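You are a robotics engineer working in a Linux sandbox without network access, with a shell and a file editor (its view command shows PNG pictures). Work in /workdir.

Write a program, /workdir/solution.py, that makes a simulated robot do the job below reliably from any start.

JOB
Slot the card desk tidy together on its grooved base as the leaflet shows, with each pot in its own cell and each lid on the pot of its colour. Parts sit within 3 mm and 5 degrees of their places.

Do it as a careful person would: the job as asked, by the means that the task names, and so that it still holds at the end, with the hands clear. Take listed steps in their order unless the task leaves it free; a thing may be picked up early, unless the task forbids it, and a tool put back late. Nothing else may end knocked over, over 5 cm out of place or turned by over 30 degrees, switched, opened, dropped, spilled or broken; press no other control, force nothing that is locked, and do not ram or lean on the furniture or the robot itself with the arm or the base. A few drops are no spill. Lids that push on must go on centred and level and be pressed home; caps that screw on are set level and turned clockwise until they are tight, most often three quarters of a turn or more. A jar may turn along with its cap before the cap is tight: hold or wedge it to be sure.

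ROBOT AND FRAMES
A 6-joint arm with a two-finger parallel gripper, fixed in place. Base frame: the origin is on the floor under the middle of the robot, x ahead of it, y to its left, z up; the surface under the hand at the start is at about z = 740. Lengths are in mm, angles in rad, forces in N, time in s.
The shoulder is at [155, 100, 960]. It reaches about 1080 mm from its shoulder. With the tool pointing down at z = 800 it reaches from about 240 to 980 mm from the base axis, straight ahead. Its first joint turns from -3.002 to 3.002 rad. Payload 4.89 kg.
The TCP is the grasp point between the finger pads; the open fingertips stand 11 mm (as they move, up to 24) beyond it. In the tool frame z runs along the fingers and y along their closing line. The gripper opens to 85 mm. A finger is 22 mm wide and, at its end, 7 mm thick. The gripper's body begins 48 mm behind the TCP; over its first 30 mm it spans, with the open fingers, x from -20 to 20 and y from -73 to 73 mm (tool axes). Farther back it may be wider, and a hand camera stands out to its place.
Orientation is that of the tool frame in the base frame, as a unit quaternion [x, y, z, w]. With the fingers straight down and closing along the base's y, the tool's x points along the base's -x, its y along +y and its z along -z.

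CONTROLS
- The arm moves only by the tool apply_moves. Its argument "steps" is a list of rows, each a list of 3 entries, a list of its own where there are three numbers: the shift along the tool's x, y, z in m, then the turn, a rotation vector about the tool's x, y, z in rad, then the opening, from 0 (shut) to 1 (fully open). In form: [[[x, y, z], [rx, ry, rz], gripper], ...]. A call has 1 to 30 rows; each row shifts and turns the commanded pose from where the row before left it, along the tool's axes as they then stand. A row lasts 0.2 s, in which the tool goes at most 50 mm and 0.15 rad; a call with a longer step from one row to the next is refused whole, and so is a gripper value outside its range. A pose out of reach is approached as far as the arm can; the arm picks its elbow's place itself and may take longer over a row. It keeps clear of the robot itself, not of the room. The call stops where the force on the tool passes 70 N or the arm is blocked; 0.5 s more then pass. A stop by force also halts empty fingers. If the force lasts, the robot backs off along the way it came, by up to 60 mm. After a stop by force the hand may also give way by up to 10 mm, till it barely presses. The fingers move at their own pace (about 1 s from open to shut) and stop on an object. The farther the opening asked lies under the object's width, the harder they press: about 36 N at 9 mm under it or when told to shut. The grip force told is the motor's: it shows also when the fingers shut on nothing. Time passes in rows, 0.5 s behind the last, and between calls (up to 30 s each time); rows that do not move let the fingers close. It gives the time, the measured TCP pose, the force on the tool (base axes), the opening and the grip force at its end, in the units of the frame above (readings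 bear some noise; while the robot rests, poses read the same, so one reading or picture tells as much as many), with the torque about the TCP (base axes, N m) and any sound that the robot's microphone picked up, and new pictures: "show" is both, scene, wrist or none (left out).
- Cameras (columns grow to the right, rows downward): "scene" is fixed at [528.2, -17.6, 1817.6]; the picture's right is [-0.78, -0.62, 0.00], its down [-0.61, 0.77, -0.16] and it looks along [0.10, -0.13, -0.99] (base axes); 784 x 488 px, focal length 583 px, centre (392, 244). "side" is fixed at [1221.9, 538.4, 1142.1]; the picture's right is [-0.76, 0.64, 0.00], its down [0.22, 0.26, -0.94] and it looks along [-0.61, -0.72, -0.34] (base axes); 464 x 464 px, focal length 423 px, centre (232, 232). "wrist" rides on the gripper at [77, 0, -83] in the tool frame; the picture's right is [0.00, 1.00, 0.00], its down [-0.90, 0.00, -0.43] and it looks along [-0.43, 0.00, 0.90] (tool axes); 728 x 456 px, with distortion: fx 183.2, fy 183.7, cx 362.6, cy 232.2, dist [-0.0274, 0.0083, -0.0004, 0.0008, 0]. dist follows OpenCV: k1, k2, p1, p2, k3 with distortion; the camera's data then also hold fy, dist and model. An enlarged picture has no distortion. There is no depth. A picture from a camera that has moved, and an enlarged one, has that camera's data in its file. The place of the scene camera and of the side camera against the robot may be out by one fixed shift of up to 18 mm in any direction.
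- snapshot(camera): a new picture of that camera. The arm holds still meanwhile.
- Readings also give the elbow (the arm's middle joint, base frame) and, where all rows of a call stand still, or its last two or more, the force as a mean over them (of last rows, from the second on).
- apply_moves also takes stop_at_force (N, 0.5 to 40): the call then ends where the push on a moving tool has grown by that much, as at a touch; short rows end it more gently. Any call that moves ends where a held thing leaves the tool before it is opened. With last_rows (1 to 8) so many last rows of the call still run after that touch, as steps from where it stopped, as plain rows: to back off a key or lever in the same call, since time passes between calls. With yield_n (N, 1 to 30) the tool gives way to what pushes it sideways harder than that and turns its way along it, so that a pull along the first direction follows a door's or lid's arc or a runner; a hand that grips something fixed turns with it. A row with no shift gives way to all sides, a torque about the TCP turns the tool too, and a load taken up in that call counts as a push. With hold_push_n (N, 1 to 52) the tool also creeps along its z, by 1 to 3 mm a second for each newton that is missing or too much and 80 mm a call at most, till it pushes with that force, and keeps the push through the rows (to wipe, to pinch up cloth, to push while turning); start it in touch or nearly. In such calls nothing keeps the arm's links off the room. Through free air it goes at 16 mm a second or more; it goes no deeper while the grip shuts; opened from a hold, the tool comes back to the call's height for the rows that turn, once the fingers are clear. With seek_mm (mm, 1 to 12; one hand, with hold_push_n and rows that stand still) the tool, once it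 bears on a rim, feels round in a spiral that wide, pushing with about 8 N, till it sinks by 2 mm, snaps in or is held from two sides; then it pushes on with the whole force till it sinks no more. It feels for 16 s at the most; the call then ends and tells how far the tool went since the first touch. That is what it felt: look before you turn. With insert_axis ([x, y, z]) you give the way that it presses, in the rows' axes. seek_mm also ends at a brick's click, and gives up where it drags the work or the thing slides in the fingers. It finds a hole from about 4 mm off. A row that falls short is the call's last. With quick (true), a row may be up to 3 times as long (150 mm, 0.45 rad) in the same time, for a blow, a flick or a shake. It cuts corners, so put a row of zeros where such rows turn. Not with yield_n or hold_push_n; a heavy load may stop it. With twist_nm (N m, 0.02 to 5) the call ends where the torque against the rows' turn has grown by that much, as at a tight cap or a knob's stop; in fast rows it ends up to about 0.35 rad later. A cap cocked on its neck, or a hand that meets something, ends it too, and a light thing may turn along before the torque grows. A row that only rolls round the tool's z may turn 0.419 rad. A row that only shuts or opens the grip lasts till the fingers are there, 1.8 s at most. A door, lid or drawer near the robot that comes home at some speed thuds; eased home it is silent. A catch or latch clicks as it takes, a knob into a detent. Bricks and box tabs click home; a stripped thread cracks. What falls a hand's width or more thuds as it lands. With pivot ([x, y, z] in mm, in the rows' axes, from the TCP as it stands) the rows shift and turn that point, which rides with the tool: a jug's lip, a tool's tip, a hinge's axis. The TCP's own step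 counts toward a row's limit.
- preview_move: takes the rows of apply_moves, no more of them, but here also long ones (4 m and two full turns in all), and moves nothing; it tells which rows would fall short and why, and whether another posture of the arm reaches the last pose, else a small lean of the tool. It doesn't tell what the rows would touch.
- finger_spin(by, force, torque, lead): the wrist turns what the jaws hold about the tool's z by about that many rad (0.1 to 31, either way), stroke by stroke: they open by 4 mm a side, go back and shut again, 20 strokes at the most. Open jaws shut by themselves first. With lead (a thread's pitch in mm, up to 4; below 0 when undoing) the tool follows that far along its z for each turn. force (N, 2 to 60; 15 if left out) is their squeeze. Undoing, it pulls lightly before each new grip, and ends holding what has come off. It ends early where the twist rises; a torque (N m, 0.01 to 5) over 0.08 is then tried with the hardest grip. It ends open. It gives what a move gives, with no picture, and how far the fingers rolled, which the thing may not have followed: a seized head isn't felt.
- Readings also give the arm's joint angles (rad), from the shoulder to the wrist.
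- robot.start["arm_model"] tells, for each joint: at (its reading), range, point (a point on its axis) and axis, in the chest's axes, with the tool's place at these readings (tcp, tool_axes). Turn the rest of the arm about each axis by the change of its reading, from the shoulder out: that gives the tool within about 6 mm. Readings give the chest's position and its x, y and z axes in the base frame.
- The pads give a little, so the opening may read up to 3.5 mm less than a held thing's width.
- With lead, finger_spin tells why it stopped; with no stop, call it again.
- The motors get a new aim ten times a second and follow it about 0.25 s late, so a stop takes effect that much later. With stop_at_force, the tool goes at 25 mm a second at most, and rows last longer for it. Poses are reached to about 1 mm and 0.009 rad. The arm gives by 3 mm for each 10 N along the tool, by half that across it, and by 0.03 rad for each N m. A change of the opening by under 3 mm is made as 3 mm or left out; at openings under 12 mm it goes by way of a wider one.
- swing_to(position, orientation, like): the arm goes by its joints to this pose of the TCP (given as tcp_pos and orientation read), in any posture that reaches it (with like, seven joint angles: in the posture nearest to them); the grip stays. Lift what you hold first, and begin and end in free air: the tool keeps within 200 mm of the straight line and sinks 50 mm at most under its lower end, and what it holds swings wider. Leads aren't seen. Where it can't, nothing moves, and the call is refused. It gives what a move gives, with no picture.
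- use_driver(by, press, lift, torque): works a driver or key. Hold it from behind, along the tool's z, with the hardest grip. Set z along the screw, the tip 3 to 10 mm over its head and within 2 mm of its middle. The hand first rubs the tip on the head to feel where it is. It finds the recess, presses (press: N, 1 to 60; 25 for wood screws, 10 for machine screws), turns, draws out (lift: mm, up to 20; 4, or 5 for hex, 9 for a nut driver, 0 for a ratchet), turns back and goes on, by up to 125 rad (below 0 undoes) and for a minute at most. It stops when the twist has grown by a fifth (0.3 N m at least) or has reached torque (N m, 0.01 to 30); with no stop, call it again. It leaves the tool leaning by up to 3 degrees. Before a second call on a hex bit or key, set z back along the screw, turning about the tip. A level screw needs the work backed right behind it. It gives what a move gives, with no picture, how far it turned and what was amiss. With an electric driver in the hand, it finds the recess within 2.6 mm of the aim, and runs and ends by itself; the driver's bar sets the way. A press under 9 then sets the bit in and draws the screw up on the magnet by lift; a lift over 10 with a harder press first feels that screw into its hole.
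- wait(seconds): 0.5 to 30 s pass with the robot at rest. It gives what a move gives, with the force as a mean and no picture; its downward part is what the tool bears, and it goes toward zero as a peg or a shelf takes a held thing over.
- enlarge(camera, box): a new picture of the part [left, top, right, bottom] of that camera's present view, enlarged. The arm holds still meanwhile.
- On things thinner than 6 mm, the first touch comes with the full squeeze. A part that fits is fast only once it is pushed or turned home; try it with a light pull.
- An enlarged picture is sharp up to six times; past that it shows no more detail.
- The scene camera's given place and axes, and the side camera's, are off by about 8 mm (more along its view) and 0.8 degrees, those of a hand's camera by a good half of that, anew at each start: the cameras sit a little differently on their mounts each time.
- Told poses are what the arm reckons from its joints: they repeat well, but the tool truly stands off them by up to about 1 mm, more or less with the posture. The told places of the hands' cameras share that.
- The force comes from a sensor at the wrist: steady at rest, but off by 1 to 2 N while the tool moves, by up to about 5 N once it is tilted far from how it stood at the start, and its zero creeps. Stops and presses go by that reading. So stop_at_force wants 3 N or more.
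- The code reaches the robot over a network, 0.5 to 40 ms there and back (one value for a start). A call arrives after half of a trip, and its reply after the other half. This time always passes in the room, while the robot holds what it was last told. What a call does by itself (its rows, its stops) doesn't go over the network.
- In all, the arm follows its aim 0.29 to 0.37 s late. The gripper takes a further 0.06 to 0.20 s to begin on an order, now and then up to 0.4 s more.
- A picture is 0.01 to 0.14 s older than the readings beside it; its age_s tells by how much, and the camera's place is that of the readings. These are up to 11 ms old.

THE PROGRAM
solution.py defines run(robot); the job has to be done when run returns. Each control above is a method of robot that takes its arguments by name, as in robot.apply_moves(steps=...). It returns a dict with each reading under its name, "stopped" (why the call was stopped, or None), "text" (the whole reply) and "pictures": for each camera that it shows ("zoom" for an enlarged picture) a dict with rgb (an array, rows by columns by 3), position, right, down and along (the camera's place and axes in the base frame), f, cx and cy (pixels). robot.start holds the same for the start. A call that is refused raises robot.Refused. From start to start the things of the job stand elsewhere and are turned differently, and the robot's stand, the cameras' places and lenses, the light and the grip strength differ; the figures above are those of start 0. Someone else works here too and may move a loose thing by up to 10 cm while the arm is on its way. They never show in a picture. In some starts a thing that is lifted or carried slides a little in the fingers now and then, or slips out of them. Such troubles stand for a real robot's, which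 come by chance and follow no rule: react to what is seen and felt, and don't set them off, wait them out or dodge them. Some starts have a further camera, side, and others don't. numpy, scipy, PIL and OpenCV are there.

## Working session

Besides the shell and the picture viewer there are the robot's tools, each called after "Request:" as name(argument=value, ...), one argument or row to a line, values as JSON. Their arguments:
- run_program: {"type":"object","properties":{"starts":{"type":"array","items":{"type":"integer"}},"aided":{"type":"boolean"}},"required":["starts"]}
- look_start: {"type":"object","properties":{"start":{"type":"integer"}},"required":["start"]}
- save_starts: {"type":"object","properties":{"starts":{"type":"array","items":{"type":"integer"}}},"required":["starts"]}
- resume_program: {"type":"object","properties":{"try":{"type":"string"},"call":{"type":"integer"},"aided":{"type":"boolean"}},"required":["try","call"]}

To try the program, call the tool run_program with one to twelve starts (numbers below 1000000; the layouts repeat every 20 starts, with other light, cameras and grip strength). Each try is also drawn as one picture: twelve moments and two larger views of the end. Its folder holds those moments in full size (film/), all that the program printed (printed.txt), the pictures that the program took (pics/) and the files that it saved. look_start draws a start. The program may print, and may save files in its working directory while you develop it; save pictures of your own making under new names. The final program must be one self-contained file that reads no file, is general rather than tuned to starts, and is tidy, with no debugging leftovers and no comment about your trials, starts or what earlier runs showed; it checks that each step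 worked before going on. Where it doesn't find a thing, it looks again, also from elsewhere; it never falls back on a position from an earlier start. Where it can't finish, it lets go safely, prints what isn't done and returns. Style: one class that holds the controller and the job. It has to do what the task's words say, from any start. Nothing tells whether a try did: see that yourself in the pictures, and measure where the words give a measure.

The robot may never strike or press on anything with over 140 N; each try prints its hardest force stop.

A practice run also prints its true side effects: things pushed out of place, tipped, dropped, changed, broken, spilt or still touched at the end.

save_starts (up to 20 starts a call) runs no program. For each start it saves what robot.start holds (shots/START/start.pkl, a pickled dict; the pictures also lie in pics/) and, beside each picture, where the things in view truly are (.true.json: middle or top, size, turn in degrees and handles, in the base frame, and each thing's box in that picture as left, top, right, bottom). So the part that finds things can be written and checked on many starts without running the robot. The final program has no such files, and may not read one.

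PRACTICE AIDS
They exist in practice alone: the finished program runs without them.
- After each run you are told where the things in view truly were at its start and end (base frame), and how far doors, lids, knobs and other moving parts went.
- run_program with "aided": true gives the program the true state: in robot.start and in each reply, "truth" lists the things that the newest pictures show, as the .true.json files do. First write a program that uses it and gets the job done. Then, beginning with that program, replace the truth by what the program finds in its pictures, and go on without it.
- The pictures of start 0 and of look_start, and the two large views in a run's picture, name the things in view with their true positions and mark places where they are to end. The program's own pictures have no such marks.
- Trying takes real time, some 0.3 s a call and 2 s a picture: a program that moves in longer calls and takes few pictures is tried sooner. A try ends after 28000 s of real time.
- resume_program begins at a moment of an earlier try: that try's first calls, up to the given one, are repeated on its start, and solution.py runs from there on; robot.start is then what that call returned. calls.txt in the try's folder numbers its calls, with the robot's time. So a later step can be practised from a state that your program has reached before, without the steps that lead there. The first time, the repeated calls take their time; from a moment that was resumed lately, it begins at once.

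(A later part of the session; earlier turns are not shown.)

View /workdir/pics/a.png

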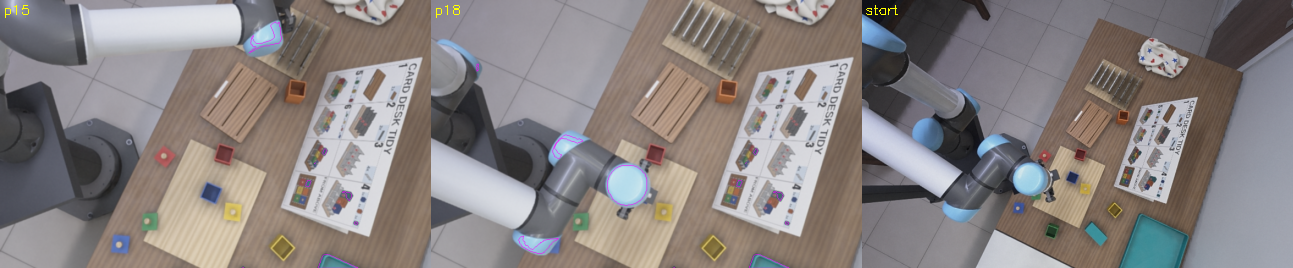

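```bash
cd /workdir && cat > dev/sh.sh <<'E'
clean(){ sed 's/  */ /g; s/{.stop_at_force.: \([0-9.]*\)}/feel\1/; s/stopped in row.*/STOP/; s/\[ /[/g' | cut -c1-150; }
show(){ awk -v a="$2" -v b="$3" 'match($0,/^\[[0-9]+/){n=substr($0,2,RLENGTH-1)+0} n>=a&&n<=b' runs/$1/log.txt | clean | head -${4:-70}; }
brief(){ show $1 $2 $3 5000 | grep -E "CHOOSE|grip w|hunt|!!|FORGET|JUDGE|PARK|grasp|stopped" | head -${4:-50}; }
E
. dev/sh.sh; show 022_start57 220 232 12; grep -E "^(22[6-9]|23[0-2]) " runs/022_start57/calls.txt; echo; grep -h FORGET runs/0{16,21,22}*/log.txt | grep stopped | sed 's/  */ /g' | cut -c1-260
```

```text
[222 t395 c47] JUDGE blue pot True [-0.12 -0.26 0.21 0.11 0. 0.52] base [718.35 -177.13 -136.88]
[222 t395 c47] CHOOSE orange pot at [482.66 -178.06 779.03] up [0. -0.01 1. ] yaw 76
[222 t395 c48] grip w 3.0 [0. 21. 77.93] z [0. -0. -1.] x [1. 0. 0.] tilt 0
 fit#156 measure pic [225] sup 0.98/197 [-0.41 0.21 -0.03 0.03 0.15 0.05]
 fit#157 measure pic [225] sup 0.97/207 [-0.45 0.17 -0.12 0.33 0.25 0.11]
 fit#158 flip pic [225] sup 0.97/155 [-0.14 0.04 0.23 -0.02 0.05 -0.1 ]
[228 t405 c48] grasp [0.47 0.53 -0.49 -0.03 0.15 -0.41] gap 2.9 17.4 F [-0.2, -0.1, 0.1]
[230 t408 c49] FORGET orange pot [483.52 -177.9 900.74] STOP
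[230 t408 c49] stopped STOP
!! orange pot: it slipped out of the fingers
 hunt#172 pics [233, 235, 237, 240] orange pot merit 0.22 sup 0.44/341 at [638.47 -268.34 782.13] up [-0.16 0.89 0.44]
 hunt#175 pics [248, 250, 252, 254] orange pot merit 0.16 sup 0.40/675 at [739.93 -196.76 789.16] up [0.16 -0.06 0.99]
226 401.2 s apply_moves
227 403.8 s apply_moves
228 405.0 s apply_moves
229 406.4 s apply_moves
230 408.4 s apply_moves
231 409.6 s apply_moves
232 410.8 s apply_moves

[139 t222 c24] FORGET front long wall [ 721.72 -595.13 883.88] stopped in row 5: the held thing left the tool; the commanded pose is now the measured one 
[53 t90 c12] FORGET back long wall [ 821.11 -152.83 817.86] stopped in row 3: the held thing left the tool; the commanded pose is now the measured one 
[121 t214 c31] FORGET front long wall [1037.41 -16.3 883.77] stopped in row 5: the held thing left the tool; the commanded pose is now the measured one 
[139 t283 c220] FORGET front long wall [1017.1 0.32 934.62] stopped in row 6: the held thing left the tool; the commanded pose is now the measured one 
[226 t506 c437] FORGET front long wall [749.65 -81.82 905.06] stopped in row 5: the held thing left the tool; the commanded pose is now the measured one 
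[412 t895 c503] FORGET short wall 4 [877.49 -42.58 879.43] stopped in row 5: the held thing left the tool; the commanded pose is now the measured one 
[490 t1042 c514] FORGET teal pot [ 649.72 -345.3 903.54] stopped in row 10: the held thing left the tool; the commanded pose is now the measured one 
[169 t280 c32] FORGET short wall 3 [ 737.69 -461.7 874.46] stopped in row 4: the held thing left the tool; the commanded pose is now the measured one 
[379 t669 c64] FORGET yellow lid [ 181.96 -448.75 884.04] stopped in row 8: the held thing left the tool; the commanded pose is now the measured one 
[177 t299 c31] FORGET short wall 4 [965.49 62.82 879.35] stopped in row 5: the held thing left the tool; the commanded pose is now the measured one 
[244 t414 c47] FORGET orange pot [ 534.47 -138.7 894.92] stopped in row 4: the held thing left the tool; the commanded pose is now the measured one 
[40 t65 c14] FORGET back long wall [927.45 109.4 885.52] stopped in row 5: the held thing left the tool; the commanded pose is now the measured one 
[1159 t1802 c149] FORGET green pot [ 407.92 -253.77 889.32] stopped in row 5: the held thing left the tool; the commanded pose is now the measured one 
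[230 t408 c49] FORGET orange pot [ 483.52 -177.9 900.74] stopped in row 5: the held thing left the tool; the commanded pose is now the measured one 
```

```bash
cd /workdir && . dev/sh.sh; brief 022_start18 30 170; show 022_start18 158 182 24
```

```text
[32 t48 c11] CHOOSE back long wall at [926.13 110.42 775. ] up [0. 0. 1.] yaw -144
[32 t48 c14] grip w 3.0 [50. 0. 40.93] z [0. -0. -1.] x [1. 0. 0.] tilt 0
[38 t62 c14] grasp [0.4 -0.68 -0.05 0.07 -0.03 0.24] gap 3.2 22.5 F [-0.1, 0.3, 0.2]
[40 t65 c14] FORGET back long wall [927.45 109.4 885.52] STOP
[40 t65 c14] stopped STOP
!! back long wall: it slipped out of the fingers
 hunt#50 pics [45, 47, 51, 53] grey long wall merit 0.85 sup 0.87/1308 at [913.82 123.47 778.45] up [0. -0.75 0.66]
[53 t86 c26] CHOOSE back long wall at [913.82 123.48 778.48] up [0. -0.75 0.66] yaw 36
[53 t86 c29] grip w 3.0 [-81.72 0. 41.65] z [0.17 0. -0.98] x [-0.98 0. -0.17] tilt 49
[59 t114 c29] grasp [-0.42 -0.25 0.43 0.26 0.02 -0.42] gap 3.2 23.0 F [-1.3, 2.7, -0.3]
[82 t150 c30] JUDGE back long wall True [0.19 -0.22 0.03 -0.56 -0. -0.14] base [714.11 -42.27 -134.4 ]
[82 t150 c30] CHOOSE middle long wall at [946.38 83.22 775. ] up [0. 0. 1.] yaw -143
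[82 t150 c33] grip w 3.0 [50. 0. 40.93] z [0. -0. -1.] x [1. 0. 0.] tilt 0
[89 t169 c34] grasp [-0.13 0.05 0.66 0. -0.11 0.06] gap 2.8 22.9 F [0.2, -0.3, 0.0]
[105 t194 c34] JUDGE middle long wall True [-0.56 0.24 0.08 0.61 0.03 -0.07] base [712.97 -41.48 -134.53]
[105 t194 c34] CHOOSE front long wall at [966.61 55.89 775. ] up [0. 0. 1.] yaw -143
[105 t194 c38] grip w 3.0 [50. 0. 40.93] z [0. -0. -1.] x [1. 0. 0.] tilt 0
[113 t210 c38] grasp [-0.08 0.62 0.05 0.37 -0.03 -0.12] gap 2.8 22.5 F [0.2, 0.0, -0.2]
[129 t235 c38] JUDGE front long wall True [-0.59 0.96 0.08 1.02 0.04 -0.26] base [712.3 -41.8 -134.34]
[129 t235 c38] CHOOSE short wall 1 at [845.25 219.87 770. ] up [0. 0. 1.] yaw -143
[129 t235 c40] grip w 3.0 [25. 0. 40.93] z [0. -0. -1.] x [1. 0. 0.] tilt 0
[136 t248 c40] grasp [-0.31 -0.66 -0.28 -0.28 0.12 -0.4 ] gap 2.8 23.7 F [0.5, -0.6, 0.7]
[158 t284 c41] feel12.0 in goal [-0.3 -1.54 33.43 0.33 0.03 -0. ] F [0.0, -0.4, 0.6] gap 2.8 STOP
[159 t286 c41] in goal [-0.51 -1.68 48.07 0.28 0.13 -0. ] F [0.1, -0.1, -0.8] gap 2.8 
[160 t287 c41] in goal [-0.22 0.52 47.55 -0.1 -0.15 -0. ] F [-0.2, -0.1, -0.9] gap 2.8 
[161 t288 c41] feel6 in goal [0.48 -0.34 46.15 -0.1 -0.15 -0. ] F [-0.3, 0.1, -1.0] gap 2.8 
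[162 t289 c41] in goal [0.34 -0.34 46.05 -0.1 -0.15 -0. ] F [-0.3, -0.2, -0.6] gap 2.8 
[163 t293 c41] feel12.0 in goal [-0.24 0.46 12.95 -0.1 -0.15 -0. ] F [-0.2, 0.0, -0.3] gap 2.8 STOP
[164 t295 c41] in goal [-0.51 0.23 47.45 -0.1 -0.15 -0. ] F [0.0, -0.1, -1.0] gap 2.8 
[165 t296 c41] in goal [3.56 0.05 47.76 0.01 -0.1 -0.11] F [-0.2, 0.7, -0.7] gap 2.8 
[166 t297 c41] feel6 in goal [2.58 -0.15 46. 0.22 -0.02 -0.11] F [1.0, 1.3, 0.2] gap 2.8 
[167 t299 c41] feel12.0 in goal [3.7 0.59 33.76 0.01 -0.1 -0.11] F [-0.1, -0.1, 0.7] gap 2.8 STOP
[168 t300 c41] in goal [2.61 0.2 47.58 0.12 -0.06 -0.11] F [0.6, 0.7, -0.8] gap 2.8 
[169 t302 c41] in goal [-2.72 -0.57 47.89 -0.23 0.17 0.36] F [0.4, 0.0, -0.8] gap 2.8 
[170 t302 c41] feel6 in goal [-3.21 0.62 46.08 -0.23 0.17 -0.26] F [-0.1, -0.5, -0.6] gap 2.8 
[171 t303 c41] in goal [-2.7 0.26 45.98 0.03 0.15 -0.15] F [0.8, 0.4, -0.4] gap 2.8 
[172 t308 c41] feel12.0 in goal [-2.11 0.38 12.77 0.01 -0.1 -0.26] F [1.0, 0.1, 1.0] gap 2.8 STOP
[173 t309 c41] in goal [-2.84 -0.16 47.08 0.03 0.15 -0.15] F [-0.2, -0.2, -1.4] gap 2.8 
[174 t310 c41] in goal [2.27 1.92 47.98 0.12 -0.06 -0. ] F [-1.1, -0.2, 0.5] gap 3.2 
[175 t311 c41] feel6 in goal [3.55 2.34 45.73 0.16 -0.17 -0.11] F [-0.5, -0.8, -0.1] gap 2.8 
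[176 t312 c41] in goal [3.48 2.27 45.73 0.16 -0.17 -0.11] F [-0.6, -0.3, -0.5] gap 2.8 
[177 t314 c41] in goal [2.74 1.5 45.66 0.27 -0.12 -0.11] F [-0.1, 0.0, -0.5] gap 2.8 
[178 t316 c41] feel12.0 in goal [3.22 1.99 32.28 0.39 0.18 -0.11] F [0.3, 0.1, -0.7] gap 2.8 STOP
[179 t317 c41] in goal [2.62 1.39 48.54 -0.1 -0.15 -0.11] F [-0.2, -0.1, -1.0] gap 2.8 
[180 t318 c41] in goal [-2.84 -1.96 48.27 0.28 0.13 -0.15] F [0.3, -0.3, -0.9] gap 2.8 
[181 t319 c41] feel6 in goal [-3.38 -1.49 46.02 -0.03 0. 0.36] F [0.0, -0.4, -0.1] gap 2.8 
```

```bash
cd /workdir; wc -l dev/src/*.py; cat dev/src/e_job.py
```

```text
  165 dev/src/a_geometry.py
   99 dev/src/b_arm.py
  244 dev/src/c_shapes.py
  415 dev/src/d_pictures.py
  683 dev/src/e_job.py
 1606 total
from d_pictures import *


# ---------------------------------------------------------------- the job

TABLE = box(3000, 3000, (0, TABLE_Z))
LINK_RADIUS = 55.0
STANDOFF, HOVER = 45.0, 25.0
TAPS = np.array([(0, 0), (0, 1), (0, -1), (0, 0), (1, 0), (-1, 0), (1, 1), (-1, -1), (1, -1), (-1, 1),
                 (0, 2), (0, -2), (2, 0), (-2, 0)])
ATTEMPTS = 12


class Setback(Exception):
    """A step did not work."""


class DeskTidy:
    """Controls the robot and builds the desk tidy."""

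    def __init__(self, robot):
        self.robot, self.arm = robot, measure_arm(robot.start)
        self.mounts = {"wrist": np.eye(4), "scene": np.eye(4)}
        self.gains = {"wrist": 1.0, "scene": 1.0}
        self.base = self.rack = self.leaflet = self.held = None
        self.parts = [Record(name=name, form=form, colour=colour, place=place, pose=None, spot=None,
                             sure=False, seated=False, error=0.0) for name, form, colour, place in leaflet_steps()]
        self.rng = np.random.default_rng(0)
        self.setbacks = 0
        self.opening = FULL_GAP
        self.read(robot.start)
        self.aside = self.tool

    # ------------------------------------------------------------ moving

    def read(self, reply):
        self.tool = pose(reply["tcp_pos"], Rotation.from_quat(reply["orientation"]).as_matrix())
        self.gap = reply["finger_gap"]
        self.gripping = reply["grip_force"] > 5

    def move(self, poses, gap=None, **guard):
        """Takes the tool through the poses. Tells whether something stopped it."""
        self.opening = self.opening if gap is None else gap
        steps = [twist(inverse(A) @ B) for A, B in zip([self.tool] + poses, poses)]
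        rows = [[(step[:3] / 1000).tolist(), step[3:].tolist(), self.opening / FULL_GAP] for step in steps]
        for first in range(0, len(rows), 30):
            reply = self.robot.apply_moves(steps=rows[first:first + 30], **guard)
            self.read(reply)
            if self.held and (self.gap < 0.4 * self.held.grip.width or not self.gripping):
                self.forget(self.unhand())
                raise Setback("it slipped out of the fingers")
            if reply["stopped"]:
                return True
        return False

    def go(self, goal, stride=30.0):
        if self.move(line(self.tool, goal, stride) + [goal]):
            raise Setback("the arm was stopped on its way")

    def feel(self, goal, force, stride=4.0):
        """Goes slowly towards goal. Tells whether it met something first."""
        return self.move(line(self.tool, goal, stride), stop_at_force=force)

    def set_gap(self, gap):
        self.move([self.tool], gap)

    def load(self):
        """The boxes of what the hand holds, in the tool's frame."""
        return placed(self.held.pose, [self.held.part.form.bounds]) if self.held else []

    def travel(self, goal, gap=None):
        """Goes up, across above the things on the table, and down to goal."""
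        boxes = hand_boxes(max(self.gap, gap or 0)) + self.load()
        below, leaflet = [box(3000, 3000, (0, self.ceiling()))] + self.things(), self.leaflet_boxes(15)
        margin = min(10, self.room(np.array([self.tool, goal]), boxes, leaflet).min() - 1)
        for level in range(800, 1300, 10):
            start, end = (raised(T, max(0, level - T[2, 3])) for T in (self.tool, goal))
            way = np.array([start] + swing(self.arm, start, end, 2))
            if self.room(way, boxes, below).min() > 15 and self.room(way, boxes, leaflet).min() > margin:
                break
        else:
            raise Setback("there is no free way")
        if start[2, 3] > self.tool[2, 3] + 2:
            self.go(start)
        if self.move(swing(self.arm, self.tool, end) + [end], gap) or apart(self.tool, end)[0] > 10:
            raise Setback("the arm did not get to where it was sent")
        if end[2, 3] > goal[2, 3] + 2 and self.feel(goal, 8, 10.0):
            raise Setback("something is in the way")

    def settle(self, point, target, ways, tolerance):
        """Brings a point of the tool to target along the given ways; the arm's aim goes in coarse steps."""
        for attempt in range(8):
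            miss = (target - apply(self.tool, point)) @ ways @ ways.T
            if length(miss) < tolerance + 0.05 * attempt:
                break
            self.move([shifted(self.tool, miss)] * 2)

    # ------------------------------------------------------------ what stands where

    def leaflet_boxes(self, margin=0.0):
        if self.leaflet is None:
            return []
        return [(middle, half + margin) for middle, half in placed(self.leaflet, LEAFLET_BOXES)]

    def solids(self, parts):
        return [b for part in parts if part.pose is not None for b in placed(part.pose, part.form.model.boxes)]

    def things(self, *without, base=True, rack=True):
        """The boxes of all that is known to stand on the table."""
        return (placed(self.base, BASE.boxes) * base + placed(self.rack, RACK.boxes) * rack
                + self.solids(part for part in self.parts if not any(part is other for other in without)))

    def twins(self, part):
        """The other parts of the same colour."""
        return [other for other in self.parts if other.colour == part.colour and other is not part]

    def forget(self, part):
        part.spot, part.pose, part.sure = centre(part), None, False

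    def ceiling(self):
        """The height that things may reach unknown to the robot. A lost part may stand on end or on others."""
        return 940 if any(part.spot is not None for part in self.parts) else 840

    def room(self, tools, boxes, obstacles):
        """The room round the hand and the arm at each of the tool poses."""
        links = distances(posture(self.arm, tools).links, obstacles).min((1, 2)) - LINK_RADIUS
        return np.minimum(links, clearance(tools, boxes, obstacles))

    # ------------------------------------------------------------ looking

    def look(self, middle, span, camera="wrist"):
        """A picture, enlarged to show what lies within span of middle."""
        lens = self.robot.start["pictures"][camera]
        eye = self.tool @ CAMERA if camera == "wrist" else make_view(lens).told
        whole = Record(pose=eye @ self.mounts[camera], f=lens["f"], centre=np.array([lens["cx"], lens["cy"]]))
        size = np.array(lens["rgb"].shape[1::-1])
        share = np.clip(2 * span * lens["f"] / max(apply(inverse(whole.pose), middle)[2], 1) / size[1], 1 / 6, 1)
        corner = np.clip(project(whole, middle) - share * size / 2, 0, (1 - share) * size)
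        frame = [int(edge) for edge in (*corner, *(corner + share * size))]
        picture = self.robot.enlarge(camera=camera, box=frame)["pictures"]["zoom"]
        screens = finger_boxes(self.gap) + HOUSING + (CAMERA_BOXES if camera == "scene" else [])
        return make_view(picture, self.mounts[camera], self.gains[camera],
                         placed(self.tool, screens) + self.leaflet_boxes())

    def closeup(self, point):
        """A view past the fingertips of what lies round the point."""
        x, y, z = apply(inverse(self.tool), point)
        return self.look(apply(self.tool, (np.clip(x, 10, 30), y, z)), 65)

    def visit(self, middle, span, earlier=(), height=0.0, axis=np.zeros(3)):
        """Looks at a spot with the hand's camera: from a free side, unlike the earlier views, best along axis."""
        boxes, tools = hand_boxes(FULL_GAP) + self.load(), []
        level = max(858 + height, self.ceiling() + 18, corners(self.things())[:, 2].max() + 18)
        for yaw, pitch in product(np.radians(np.arange(0, 360, 15)), np.radians((20, 10, 0, -10, -20, -30))):
            tool = downward(yaw=yaw, pitch=pitch)
            tool = raised(tool, level - corners(placed(tool, boxes))[:, 2].min())
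            eye = tool @ CAMERA
            tools.append(shifted(tool, middle - eye[:3, 3] - eye[:3, 2] * (middle[2] - eye[2, 3]) / eye[2, 2]))
        tools = np.array(tools)
        eyes, arm = tools @ CAMERA, posture(self.arm, tools)
        cost = 3 * np.abs(tools[:, 2, 0]) + 0.4 * np.abs(arm.roll - posture(self.arm, self.tool[None]).roll)
        cost += self.setbacks * self.rng.uniform(0, 0.5, len(tools)) - 12 * np.abs(eyes[:, :3, 2] @ axis)
        cost += 100 * ~(arm.reached & posture(self.arm, raised(tools, 45)).reached)
        cost += 100 * (self.room(tools, boxes, [TABLE] + self.leaflet_boxes(15)) < 15)
        others = self.things(*(part for part in self.parts if not part.sure)) + self.leaflet_boxes()
        for offset in product((-15, 15), (-15, 15), [0]):
            cost += 2 * hidden(eyes[:, :3, 3], np.tile(middle + offset, (len(eyes), 1)), others)
        for view in earlier:
            cost += 4 * np.exp(2 * (np.einsum("nij,ij->n", eyes[:, :3, :3], view.pose[:3, :3]) - 3))
        if cost.min() >= 100:
            raise Setback("it is out of the camera's reach")
        self.travel(tools[cost.argmin()], None if self.held else FULL_GAP)
        view = self.look(middle, span)
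        view.screens += placed(self.tool, self.load())
        return view

    def survey(self):
        """Finds the base, the rack and the leaflet in the scene camera's picture."""
        picture, home = self.robot.start["pictures"]["scene"], self.tool
        for turn in (0.7, -0.7, 1.2, -1.2, None):
            view = make_view(picture)
            base = scan(view, BASE.marks, cast(view, view.centre, BASE_Z), 600, np.radians(np.arange(0, 360, 3)))
            view.gains = self.gains["scene"] = white_balance(view, base.pose)
            rack, leaflet = find_rack(view, base.pose[:3, 3]), find_leaflet(view, base.pose[:3, 3])
            if base.support > 0.45 and rack.support > 0.42 and leaflet.support > 0.3:
                self.base, self.rack, self.leaflet, self.aside = base.pose, rack.pose, leaflet.pose, self.tool
                return
            if turn is None:
                raise Setback("the base, the rack and the leaflet are not all in sight")
            self.go(raised(self.tool, max(0, 1080 - self.tool[2, 3])))
            self.move(swing(self.arm, self.tool, flat(0, 0, self.tool[2, 3] - home[2, 3], turn) @ home))
            picture = self.robot.snapshot(camera="scene")["pictures"]["scene"]

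    def calibrate(self):
        """Finds how the hand's camera sits on its mount, and the base's true pose, from views all round it."""
        views, found, guess = [], [], self.base
        while len(found) < 6:
            if len(views) == 10:
                raise Setback("the base is not seen clearly")
            views.append(self.visit(guess[:3, 3], 100 if found else 150, views, height=40 * (len(views) % 2 == 0)))
            if not found:
                yaws = heading(guess) + np.radians(np.arange(-30, 31, 2))
                guess = max((scan(views[-1], BASE.marks, guess[:3, 3] + UP * dz, 130, yaws) for dz in (-12, 0, 12)),
                            key=lambda hit: hit.support).pose
            sighting = fit(views[-1:], BASE, guess, (8, 8, 8, 0.02, 0.02, 0.03), climbs=2)
            if sighting.support > 0.55:
                found.append(sighting)
        matches = [sighting.matches[0] for sighting in found]
        guess = flat(*np.median([s.pose[:2, 3] for s in found], axis=0), BASE_Z, heading(found[0].pose))
        sigma = np.array([10, 10, 10, 0.02, 0.02, 0.02, 10, 10, 1, 0.004, 0.004, 0.05] + [0.4] * 3 * len(matches))

        def residuals(x):
            x = x * sigma
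            for match, sway in zip(matches, x[12:].reshape(-1, 3)):
                match.view.pose = shifted(nudged(match.view.told, x[:6]), sway)
            return misses(matches, nudged(guess, x[6:12]))

        x = solve(residuals, np.zeros(len(sigma)), (100, 40, 15, 5, 2, 1, 1, 1))
        if np.abs(x[12:]).max() > 4 or np.median(np.abs(residuals(x))) > 0.8:
            raise Setback("the views of the base do not agree")
        base = nudged(guess, (x * sigma)[6:12])
        offset = pose((base[:3, 3] - self.base[:3, 3]) * (1, 1, 0))
        self.mounts["wrist"] = nudged(np.eye(4), (x * sigma)[:6])
        self.gains["wrist"] = white_balance(matches[0].view, base)
        self.base = flat(*base[:3, 3], heading(base))
        self.rack, self.leaflet = offset @ self.rack, offset @ self.leaflet
        told = make_view(self.robot.start["pictures"]["scene"]).told
        self.mounts["scene"] = inverse(told) @ offset @ told

    def find_walls(self):
        """Notes which wall stands in which lane, and measures the rack."""
        for part, y in zip(sorted(self.parts[:len(LANES)], key=lambda wall: wall.form is LONG_WALL), LANES):
            part.pose, part.sure = self.rack @ flat(0, y, 0), True
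        self.rack = self.follow(self.rack, RACK)

    def riders(self, frame, stand):
        """The parts on the base or the rack, and the poses that they are taken to have on it."""
        back, reach = inverse(frame), stand.boxes[0][1][:2]
        return [(part, part.place if part.seated else back @ part.pose) for part in self.parts
                if part.pose is not None and (np.abs(apply(back, centre(part))[:2]) < reach).all()]

    def track(self, views, frame, stand, *guesses):
        """The pose of the base or the rack: near frame, unless a guess is better. The parts on it go along."""
        riders, level = self.riders(frame, stand), np.array([1, 1, 0.025, 1e-4, 1e-4, 0.007])
        model = joined([(np.eye(4), stand)] + [(T, part.form.model) for part, T in riders if part.sure])
        others = self.things(*(part for part, _ in riders if part.sure), base=stand is RACK, rack=stand is BASE)
        whole = fit(views, model, frame, level * (2 + 2 * bool(guesses)), others, 1 + bool(guesses))
        for guess in guesses:
            whole = prefer(whole, fit(views, model, guess, level * 3, others, 2), 0.05)
        if whole.support < 0.5:
            raise Setback("the base or the rack is not seen where it was")
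        found = fit(views, stand, whole.pose, level * 0.7, others + placed(whole.pose, model.boxes[len(stand.boxes):]), 0)
        found = flat(*found.pose[:2, 3], frame[2, 3], heading(found.pose))
        for part, _ in riders:
            part.pose = found @ inverse(frame) @ part.pose
        return found

    def follow(self, frame, stand):
        """Looks whether the base or the rack has been moved, and gives its pose."""
        marks = joined([(np.eye(4), stand.marks)] + [(T, part.form.marks) for part, T in self.riders(frame, stand)
                                                     if part.sure and T[2, 2] > 0.99])
        views, yaws = [], heading(frame) + np.radians(np.arange(-50, 51, 2))
        for _ in range(4):
            views.append(self.visit(frame[:3, 3], 200, views, height=50))
            with suppress(Setback):
                return self.track(views[-1:], frame, stand, scan(views[-1], marks, frame[:3, 3], 130, yaws).pose)
< truncated lines 274-386 >
... for back, up in ((0, 0), (STANDOFF, 0), (STANDOFF, 75), (0, 115), (15, 0), (30, 0), (0, 20), (0, 55)):
            stage = raised(backed(tools, back), up)
            room[~posture(self.arm, stage).reached] = 0
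            for gap in np.unique(gaps):
                left = (room > 1) & (gaps == gap)
                room[left] = np.minimum(room[left], self.room(stage[left], hand_boxes(gap), obstacles))
        cost = np.maximum(5 - room, 0) + np.maximum(25 - clearance(tools, HOUSING, self.leaflet_boxes()), 0) / 5
        cost += 2 * (1 + tools[:, 2, 2]) + np.maximum(np.abs(posture(self.arm, tools).roll) - 2.7, 0) * 10
        return np.where(room > 1, cost + self.setbacks * self.rng.uniform(0, 0.7, len(tools)), np.inf)

    def pickings(self, part, where, grips):
        """For each grip, the cost of taking the part from a pose."""
        return self.effort(where @ column(grips, "pose"), column(grips, "gap"), part) + column(grips, "cost")

    def placings(self, part, grips):
        """For each of the part's turns and each grip, the cost of seating it."""
        return np.array([self.effort(self.base @ part.place @ turn @ column(grips, "pose"), column(grips, "gap"), part)
                         for turn in part.form.turns])

    def choose_rest(self, part, grip, seating):
        """Where to set down a part that is held by grip so as to get a better hold, and what that costs.

        seating is the cost of seating the part with each of its grips.
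        """
        form = part.form
        goals = self.rack @ column(form.rests, "pose")
        cost = self.effort(goals @ grip.pose, grip.gap, part) + column(form.rests, "cost")
        cost[clearance(goals, [form.bounds], self.things(part, rack=False) + self.leaflet_boxes()) < 15] = np.inf
        good = np.flatnonzero(seating <= seating.min() + 15)
        grips, best, least = [form.grips[k] for k in good], None, np.inf
        for rank, k in enumerate(np.argsort(cost + self.rng.uniform(0, 2, len(cost)))):
            if least <= cost[k] + rank:
                break
            total = cost[k] + min((self.pickings(part, goals[k], grips) + seating[good]).min(), 30)
            if total < least:
                best, least = form.rests[k], total
        return best, least

    def choose_grip(self, part):
        """The best grip: one with which the part can be seated, or else set down for a better one."""
        grips = part.form.grips
        taking, seating = self.pickings(part, part.pose, grips), self.placings(part, grips).min(0)
        cost = taking + seating
        for rank, k in enumerate(np.argsort(taking)[:np.isfinite(taking).sum()]):
            if cost.min() < taking[k] + 12 + rank:
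                break
            cost[k] = min(cost[k], taking[k] + 6 + self.choose_rest(part, grips[k], seating)[1])
        if np.isinf(cost.min()):
            raise Setback("there is no way to take hold of it")
        return grips[cost.argmin()]

    # ------------------------------------------------------------ picking up

    def pick(self, part):
        grip = self.choose_grip(part)
        part.sure = False
        self.travel(backed(part.pose @ grip.pose, STANDOFF), grip.gap)
        if not self.measure(part, [self.closeup(centre(part))]):
            raise Setback("it is no longer where it was")
        tool = part.pose @ grip.pose
        if apart(backed(tool, STANDOFF), self.tool)[0] > 8:
            raise Setback("it has shifted")
        part.sure = False
        self.go(backed(tool, STANDOFF - 5))
        try:
            self.grasp(tool, grip)
        except Setback:
            self.set_gap(grip.gap)
            self.go(backed(self.tool, STANDOFF), 10.0)
            raise
        # The pads square the part up between them.
        askew = twist(inverse(tool) @ self.tool) * (1, 0, 1, 0, 1, grip.round)
        self.held = Record(part=part, grip=grip, pose=inverse(nudged(grip.pose, askew)), tries=0)
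        part.pose = None
        self.go(raised(self.tool, 15), 5.0)

    def grasp(self, tool, grip):
        """Brings the open fingers to the tool pose and shuts them on the part."""
        if self.feel(tool, 6) and apart(self.tool, tool)[0] > 2.5:
            raise Setback("the fingers met something")
        self.settle((0, 0, 0), tool[:3, 3], np.eye(3), 1.0)
        if grip.deeper:
            growth = fingertip(grip.width) - fingertip(grip.gap)
            self.feel(backed(tool, -grip.deeper - growth), 4, 1.0)
            self.go(backed(self.tool, growth + 0.5))
        self.set_gap(grip.squeeze)
        if not self.gripping or abs(self.gap - grip.width) > 0.6 * min(grip.width, 6):
            raise Setback("the fingers missed it")

    def hold(self):
        """The grip as the part is now taken to sit in the fingers."""
        return replaced(self.held.grip, pose=inverse(self.held.pose))

    def unhand(self):
        """Notes that the held part is on its own from here on."""
        part, part.pose, self.held = self.held.part, self.tool @ self.held.pose, None
        return part

    def release(self):
        gap = self.held.grip.gap
        self.unhand()
        self.set_gap(gap)
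        self.go(backed(self.tool, STANDOFF), 10.0)
        self.go(raised(self.tool, 40))

    # ------------------------------------------------------------ putting down

    def check_hold(self, view):
        """Measures how the part sits in the fingers. A pinched wall shows the camera its edge only."""
        held, form = self.held, self.held.part.form
        model, spin = joined([(held.pose, form.model)]), 0.06 if held.grip.round else 0.005
        if form.thin and held.grip.width == CARD:
            found = fit([view], model, self.tool, (0.1, 0.5, 0.1, 0.005, 0.0005, 0.004))
        else:
            found = prefer(fit([view], model, self.tool, (0.4, 0.5, 0.4, 0.005, 0.008, spin)),
                           fit([view], model, self.tool, (3, 0.6, 3, 0.02, 0.07, spin + 0.03), climbs=2), 0.2)
        held.pose = inverse(self.tool) @ found.pose @ held.pose

    def hover(self, goal, height):
        """Carries the part to above a goal and gives a view of both."""
        self.travel(raised(goal, height + HOVER) @ inverse(self.held.pose))
        view = self.closeup(goal[:3, 3] + UP * (height + HOVER))
        self.check_hold(view)
        view.screens += placed(self.tool @ self.held.pose, self.held.part.form.model.boxes)
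        return view

    def socket(self, part, view):
        """The part's place, as the things that it goes into are seen to stand."""
        kinds = {"long wall": (), "short wall": ("long wall",), "pot": ("long wall", "short wall"), "lid": ("pot",)}
        mates = [other for other in self.parts if other.seated and other.form.kind in kinds[part.form.kind]
                 and (part.form is not LID or other.colour == part.colour)]
        back = inverse(part.place)
        model = joined([(back @ other.place, other.form.model) for other in mates] or [(back, BASE)])
        guess = self.base @ part.place
        if part.form is LID:
            guess[:2, 3] = mates[0].pose[:2, 3]
        found = fit([view], model, guess, (2, 2, 0.5, 0.003, 0.003, 0.02), self.things(*mates, base=bool(mates)))
        if found.asked < 20:
            return guess
        if found.support < 0.4:
            raise Setback("its place is not seen clearly")
        return found.pose

    def tap(self, tool, point, ways, seat):
        """Lowers a point of the held part as far as the tool pose has it, with small side steps till it sinks in."""
        def height():
            return (apply(self.tool, point) - apply(tool, point))[2]

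        highest = 0.0
        for step in TAPS:
            aim = shifted(tool, ways @ (step * seat.stride))
            self.go(raised(aim, height()), 10.0)
            if self.feel(raised(aim, seat.entry + 4), 6, 5.0):
                self.go(raised(self.tool, 4))
            self.settle(point, apply(aim, point), ways * (seat.stride > 0), 0.25 * seat.stride[1])
            self.feel(raised(self.tool, -height() - 5), seat.press, 2.5)
            if height() < max(seat.caught, highest - 0.7 * seat.entry):
                return
            highest = max(highest, height())
            self.go(raised(self.tool, max(14, seat.entry + 6 - height())), 8.0)
        raise Setback("it does not go in")

    def push_in(self, goal):
        """Lowers a short wall, a pot or a lid straight into its place, and wiggles home what may have caught."""
        tool, form = goal @ inverse(self.held.pose), self.held.part.form
        self.tap(tool, self.held.pose[:3, 3], goal[:3, :2], form.seat)
        if form is LID or self.tool[2, 3] > tool[2, 3] + 2:
            middle, way = self.tool, unit(np.cross(tool[:3, 1], UP))
            for side in (1.5, -1.5, 0):
                self.go(raised(shifted(middle, side * way), self.tool[2, 3] - middle[2, 3] + 2))
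                self.feel(raised(self.tool, tool[2, 3] - self.tool[2, 3] - 5), form.seat.press, 2.5)

    def tip_in(self, goal, butt):
        """Sets a wall into a slit with one corner first; with butt, that corner is drawn to the slit's end."""
        tool, across = goal @ inverse(self.held.pose), goal[:3, 1]
        along = np.cross(across, UP)
        along *= np.sign(along @ (apply(tool, (20, 0, 0)) - apply(goal, self.held.part.form.bounds[0][:3, 3]))) or 1
        hull = apply(goal, self.held.part.form.hull * (1, 0, 1))
        corner = hull[(hull @ (along - UP)).argmax()]
        point, inset = apply(inverse(tool), corner), 5.0 * butt
        tilted = pose(corner - inset * along, np.cross(UP, along) * np.radians(6)) @ pose(-corner) @ tool
        self.tap(tilted, point, np.column_stack([along, across]), SLIT)
        self.go(raised(self.tool, 3))
        if butt:
            self.feel(shifted(self.tool, along * (2.5 + (corner - apply(self.tool, point)) @ along)), 3, 1.0)
        self.go(pose(apply(self.tool, point), tool[:3, :3]) @ pose(-point), 4.0)
        self.feel(raised(self.tool, -8), 6, 2.0)

    def put(self, part, turn):
        """Seats the held part and looks at the result."""
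        view = self.hover(self.base @ part.place @ turn, part.form.seat.entry)
        goal = self.socket(part, view) @ turn
        self.held.tries += 1
        if part.form is LONG_WALL:
            self.tip_in(goal, butt=True)
        else:
            self.push_in(goal)
        self.release()
        part.pose = goal
        view = self.look(centre(part), 95)
        with suppress(Setback):
            self.base = self.track([view], self.base, BASE)
        part.sure = self.measure(part, [view]) and self.judge(part)
        if not part.sure:
            raise Setback("it is not seen in its place")

    def park(self):
        """Sets the held part down on the rack."""
        part = self.held.part
        rest = self.choose_rest(part, self.hold(), self.placings(part, part.form.grips).min(0))[0]
        if rest is None:
            raise Setback("there is nowhere to set it down")
        view = self.hover(self.rack @ rest.pose, RAIL_HEIGHT)
        self.rack = self.track([view], self.rack, RACK)
        goal = self.rack @ rest.pose
        if rest.slotted:
            self.tip_in(goal, butt=False)
        else:
            self.go(raised(goal, HOVER) @ inverse(self.held.pose), 10.0)
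            self.feel(raised(self.tool, -HOVER - RAIL_HEIGHT), 3, 2.5)
        self.release()

    def judge(self, part):
        """Notes and tells whether a measured part is in its place."""
        middle = part.form.bounds[0]
        part.error, angle = min((apart(self.base @ part.place @ turn @ middle, part.pose @ middle)
                                 for turn in part.form.turns), key=lambda error: error[1])
        part.seated = part.error < 2.5 + 0.3 * self.setbacks and angle < (0.04 if part.form is LONG_WALL else 0.075)
        return part.seated

    # ------------------------------------------------------------ the whole job

    def persist(self, name, step):
        """Does a step until it works."""
        for self.setbacks in range(ATTEMPTS):
            try:
                return step()
            except (Setback, self.robot.Refused) as trouble:
                print(f"{name}: {trouble}")
        raise Setback(f"gave up on the {name}")

    def install(self, part):
        """Brings a part to its place from wherever it is, with new holds on the way if need be."""
        if self.setbacks and self.held:
            self.check_hold(self.closeup(apply(self.tool, self.held.pose[:3, 3])))
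            self.follow_stands(self.tool[:3, 3])
        if not self.held:
            if not part.sure:
                self.locate(part)
            if self.judge(part):
                return
            self.pick(part)
        efforts = self.placings(part, [self.hold()])
        if np.isinf(efforts.min()) or self.held.tries >= 2:
            self.park()
            raise Setback("it needs another hold")
        self.put(part, part.form.turns[efforts.argmin()])

    def review(self):
        """Looks over the finished tidy. A lid or an open pot that is not in its place is to be seated again."""
        self.base, views = self.follow(self.base, BASE), []
        for _ in range(4):
            views.append(self.visit(apply(self.base, (0, 0, 60)), 95, views))
        self.base = self.track(views, self.base, BASE)
        for part in self.parts:
            if part.form is LID or part.form.kind == "pot" and not self.twins(part):
                part.seated = part.sure = self.measure(part, views) and self.judge(part)

    def finish(self):
        """Sets down what the hand still holds and takes the hand away."""
        with suppress(Setback, self.robot.Refused):
            if self.held:
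                self.park()
        with suppress(Setback, self.robot.Refused):
            if self.held:
                self.feel(raised(self.tool, TABLE_Z - self.tool[2, 3]), 4, 5.0)
                self.release()
        with suppress(Setback, self.robot.Refused):
            if self.base is not None:
                self.travel(self.aside, FULL_GAP)

    def assemble(self):
        for part in self.parts:
            if not part.seated:
                self.persist(part.name, lambda: self.install(part))

    def run(self):
        try:
            self.survey()
            self.persist("base", self.calibrate)
            self.persist("rack", self.find_walls)
            self.setbacks = 0
            self.take_stock()
            self.assemble()
            self.persist("last look", self.review)
            self.assemble()
        except (Setback, self.robot.Refused) as trouble:
            print(trouble)
        self.finish()
        missing = [part.name for part in self.parts if not part.seated or part.error > 3]
        print("Not in place: " + ", ".join(missing) if missing else "The desk tidy is complete.")


def run(robot):
    DeskTidy(robot).run()
```

```bash
cd /workdir; sed -n 270,390p dev/src/e_job.py
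```

```text
        """Looks whether the base or the rack has been moved, if it is near the spot."""
        if length((spot - self.base[:3, 3])[:2]) < 170:
            self.base = self.follow(self.base, BASE)
        if length((spot - self.rack[:3, 3])[:2]) < 170:
            self.rack = self.follow(self.rack, RACK)

    def measure(self, part, views):
        """Refines a part's pose with new views. Tells whether they bear it out."""
        others = self.things(part)
        found = refine(views, part.form, part.pose, others)
        shares = [coverage(view, part.form, part.colour, found.pose, others) for view in views]
        part.sure = found.support > 0.45 and np.mean([share for share in shares if share is not None] or 1) > 0.6
        if part.sure:
            part.pose = found.pose
        return part.sure

    def notice(self, view):
        """Measures the loose pots and lids that stand upright in a view of the hand's camera."""
        for colour in PAINTS:
            kin = [part for part in self.parts if part.colour == colour]
            loose = [part for part in kin if not part.seated]
            for outline in blobs(view, colour_mask(view, colour), 600, 12000):
                if len(shown(view, cast(view, outline, BASE_Z))) < 0.8 * len(outline):
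                    continue
                if any(part.sure and outline_misfit(view, part.form, part.pose, outline) < 2 for part in kin):
                    continue
                options = [(recognise(view, part.form, colour, outline, self.things(*loose)), part) for part in loose]
                found, part = max(options, key=lambda option: option[0].merit, default=(None, None))
                if part and found.merit > 0.6 and found.pose[2, 2] > 0.85 and found.pose[2, 3] < BOARD_Z + 3:
                    if not part.sure or apart(part.pose, found.pose)[0] > 10:
                        part.pose, part.sure = found.pose, True

    def patches(self, part, view, least):
        """The outlines of what has the part's colour in a view and is no other part, and where they lie."""
        known = self.solids(twin for twin in self.twins(part) if twin.sure)
        outlines = blobs(view, unexplained(view, part.colour, known), least, 15000)
        return [(outline, cast(view, outline.mean(0), BASE_Z + 10)) for outline in outlines]

    def sightings(self, part):
        """Spots where the scene camera shows the part's colour, the likeliest first."""
        middle = apply(self.base, (120, 0, 0)) if part.spot is None else part.spot
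        view = self.look(middle, 380, "scene")

        def doubt(patch):
            outline, spot = patch
            return length(spot - middle) / 300 + (0 if part.form.thin else match_outline(view, part.form, outline)[1][0])

        return [spot for _, spot in sorted(self.patches(part, view, 300), key=doubt)]

    def haunts(self, part):
        """Spots to look at for a part: where it was last, where its colour shows, and then all round."""
        yield from self.sightings(part)[:2] if part.spot is None else [part.spot]
        self.travel(self.aside)
        yield from self.sightings(part)[:4]
        middle = self.base[:3, 3] if part.spot is None else part.spot
        yield from (middle + 170 * (1 + self.setbacks % 2) * np.array([*way, 0]) for way in COMPASS.T[::3])

    def search(self, part, spot, guesses):
        """Looks for a part round a spot, from as many sides as it takes."""
        views, spot = [], np.array([*spot[:2], BASE_Z + 10])
        for _ in range(4):
            views.append(self.visit(spot, 130 if self.setbacks else 100, views, height=30 * bool(self.setbacks)))
            if not self.setbacks:
                self.notice(views[-1])
            near = [hint for view in views for _, hint in self.patches(part, view, 200) if length(hint - spot) < 150]
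            if part.sure or len(views) == 2 and not near and length(spot - self.base[:3, 3]) > 120:
                return
            if len(views) == 1:
                spot = min(near, key=lambda hint: length(hint - spot), default=spot)
        twins = self.twins(part)
        found = hunt(views, part.form, part.colour, spot, self.solids(twins), self.things(*twins), guesses)
        if found.merit > 0.55:
            part.pose, part.spot = found.pose, None
            if part.form.kind == "pot" and abs(part.pose[2, 2]) < 0.7:
                with suppress(Setback):
                    views.insert(0, self.visit(centre(part), 90, axis=part.pose[:3, 2]))
            part.pose, part.sure = refine(views, part.form, part.pose, self.things(part)).pose, True

    def locate(self, part):
        """Finds a part that is not known to be where it was."""
        spot = part.spot if part.pose is None else centre(part)
        if spot is not None:
            with suppress(Setback):
                self.follow_stands(spot)
        guesses = [self.base @ part.place] * bool(self.setbacks)
        if part.pose is not None:
            guesses.insert(0, part.pose)
            self.forget(part)
        for spot in self.haunts(part):
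            with suppress(Setback):
                self.search(part, spot, guesses)
            if part.sure:
                part.spot = None
                return
        raise Setback("it is not in sight")

    def take_stock(self):
        """Finds the pots and lids, so that the hand can keep clear of them."""
        for part in self.parts:
            if not part.sure:
                with suppress(Setback):
                    self.locate(part)

    # ------------------------------------------------------------ choosing a hold

    def effort(self, tools, gaps, part):
        """How awkward it is to bring the hand to each of the tool poses and away; infinite where it can't be done."""
        obstacles = self.things(part) + [TABLE] + self.leaflet_boxes()
        room = np.where(tools[:, 2, 2] < -0.44, 25.0, 0.0)
        for back, up in ((0, 0), (STANDOFF, 0), (STANDOFF, 75), (0, 115), (15, 0), (30, 0), (0, 20), (0, 55)):
            stage = raised(backed(tools, back), up)
            room[~posture(self.arm, stage).reached] = 0
            for gap in np.unique(gaps):
                left = (room > 1) & (gaps == gap)
                room[left] = np.minimum(room[left], self.room(stage[left], hand_boxes(gap), obstacles))
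        cost = np.maximum(5 - room, 0) + np.maximum(25 - clearance(tools, HOUSING, self.leaflet_boxes()), 0) / 5
        cost += 2 * (1 + tools[:, 2, 2]) + np.maximum(np.abs(posture(self.arm, tools).roll) - 2.7, 0) * 10
        return np.where(room > 1, cost + self.setbacks * self.rng.uniform(0, 0.7, len(tools)), np.inf)

    def pickings(self, part, where, grips):
        """For each grip, the cost of taking the part from a pose."""
```

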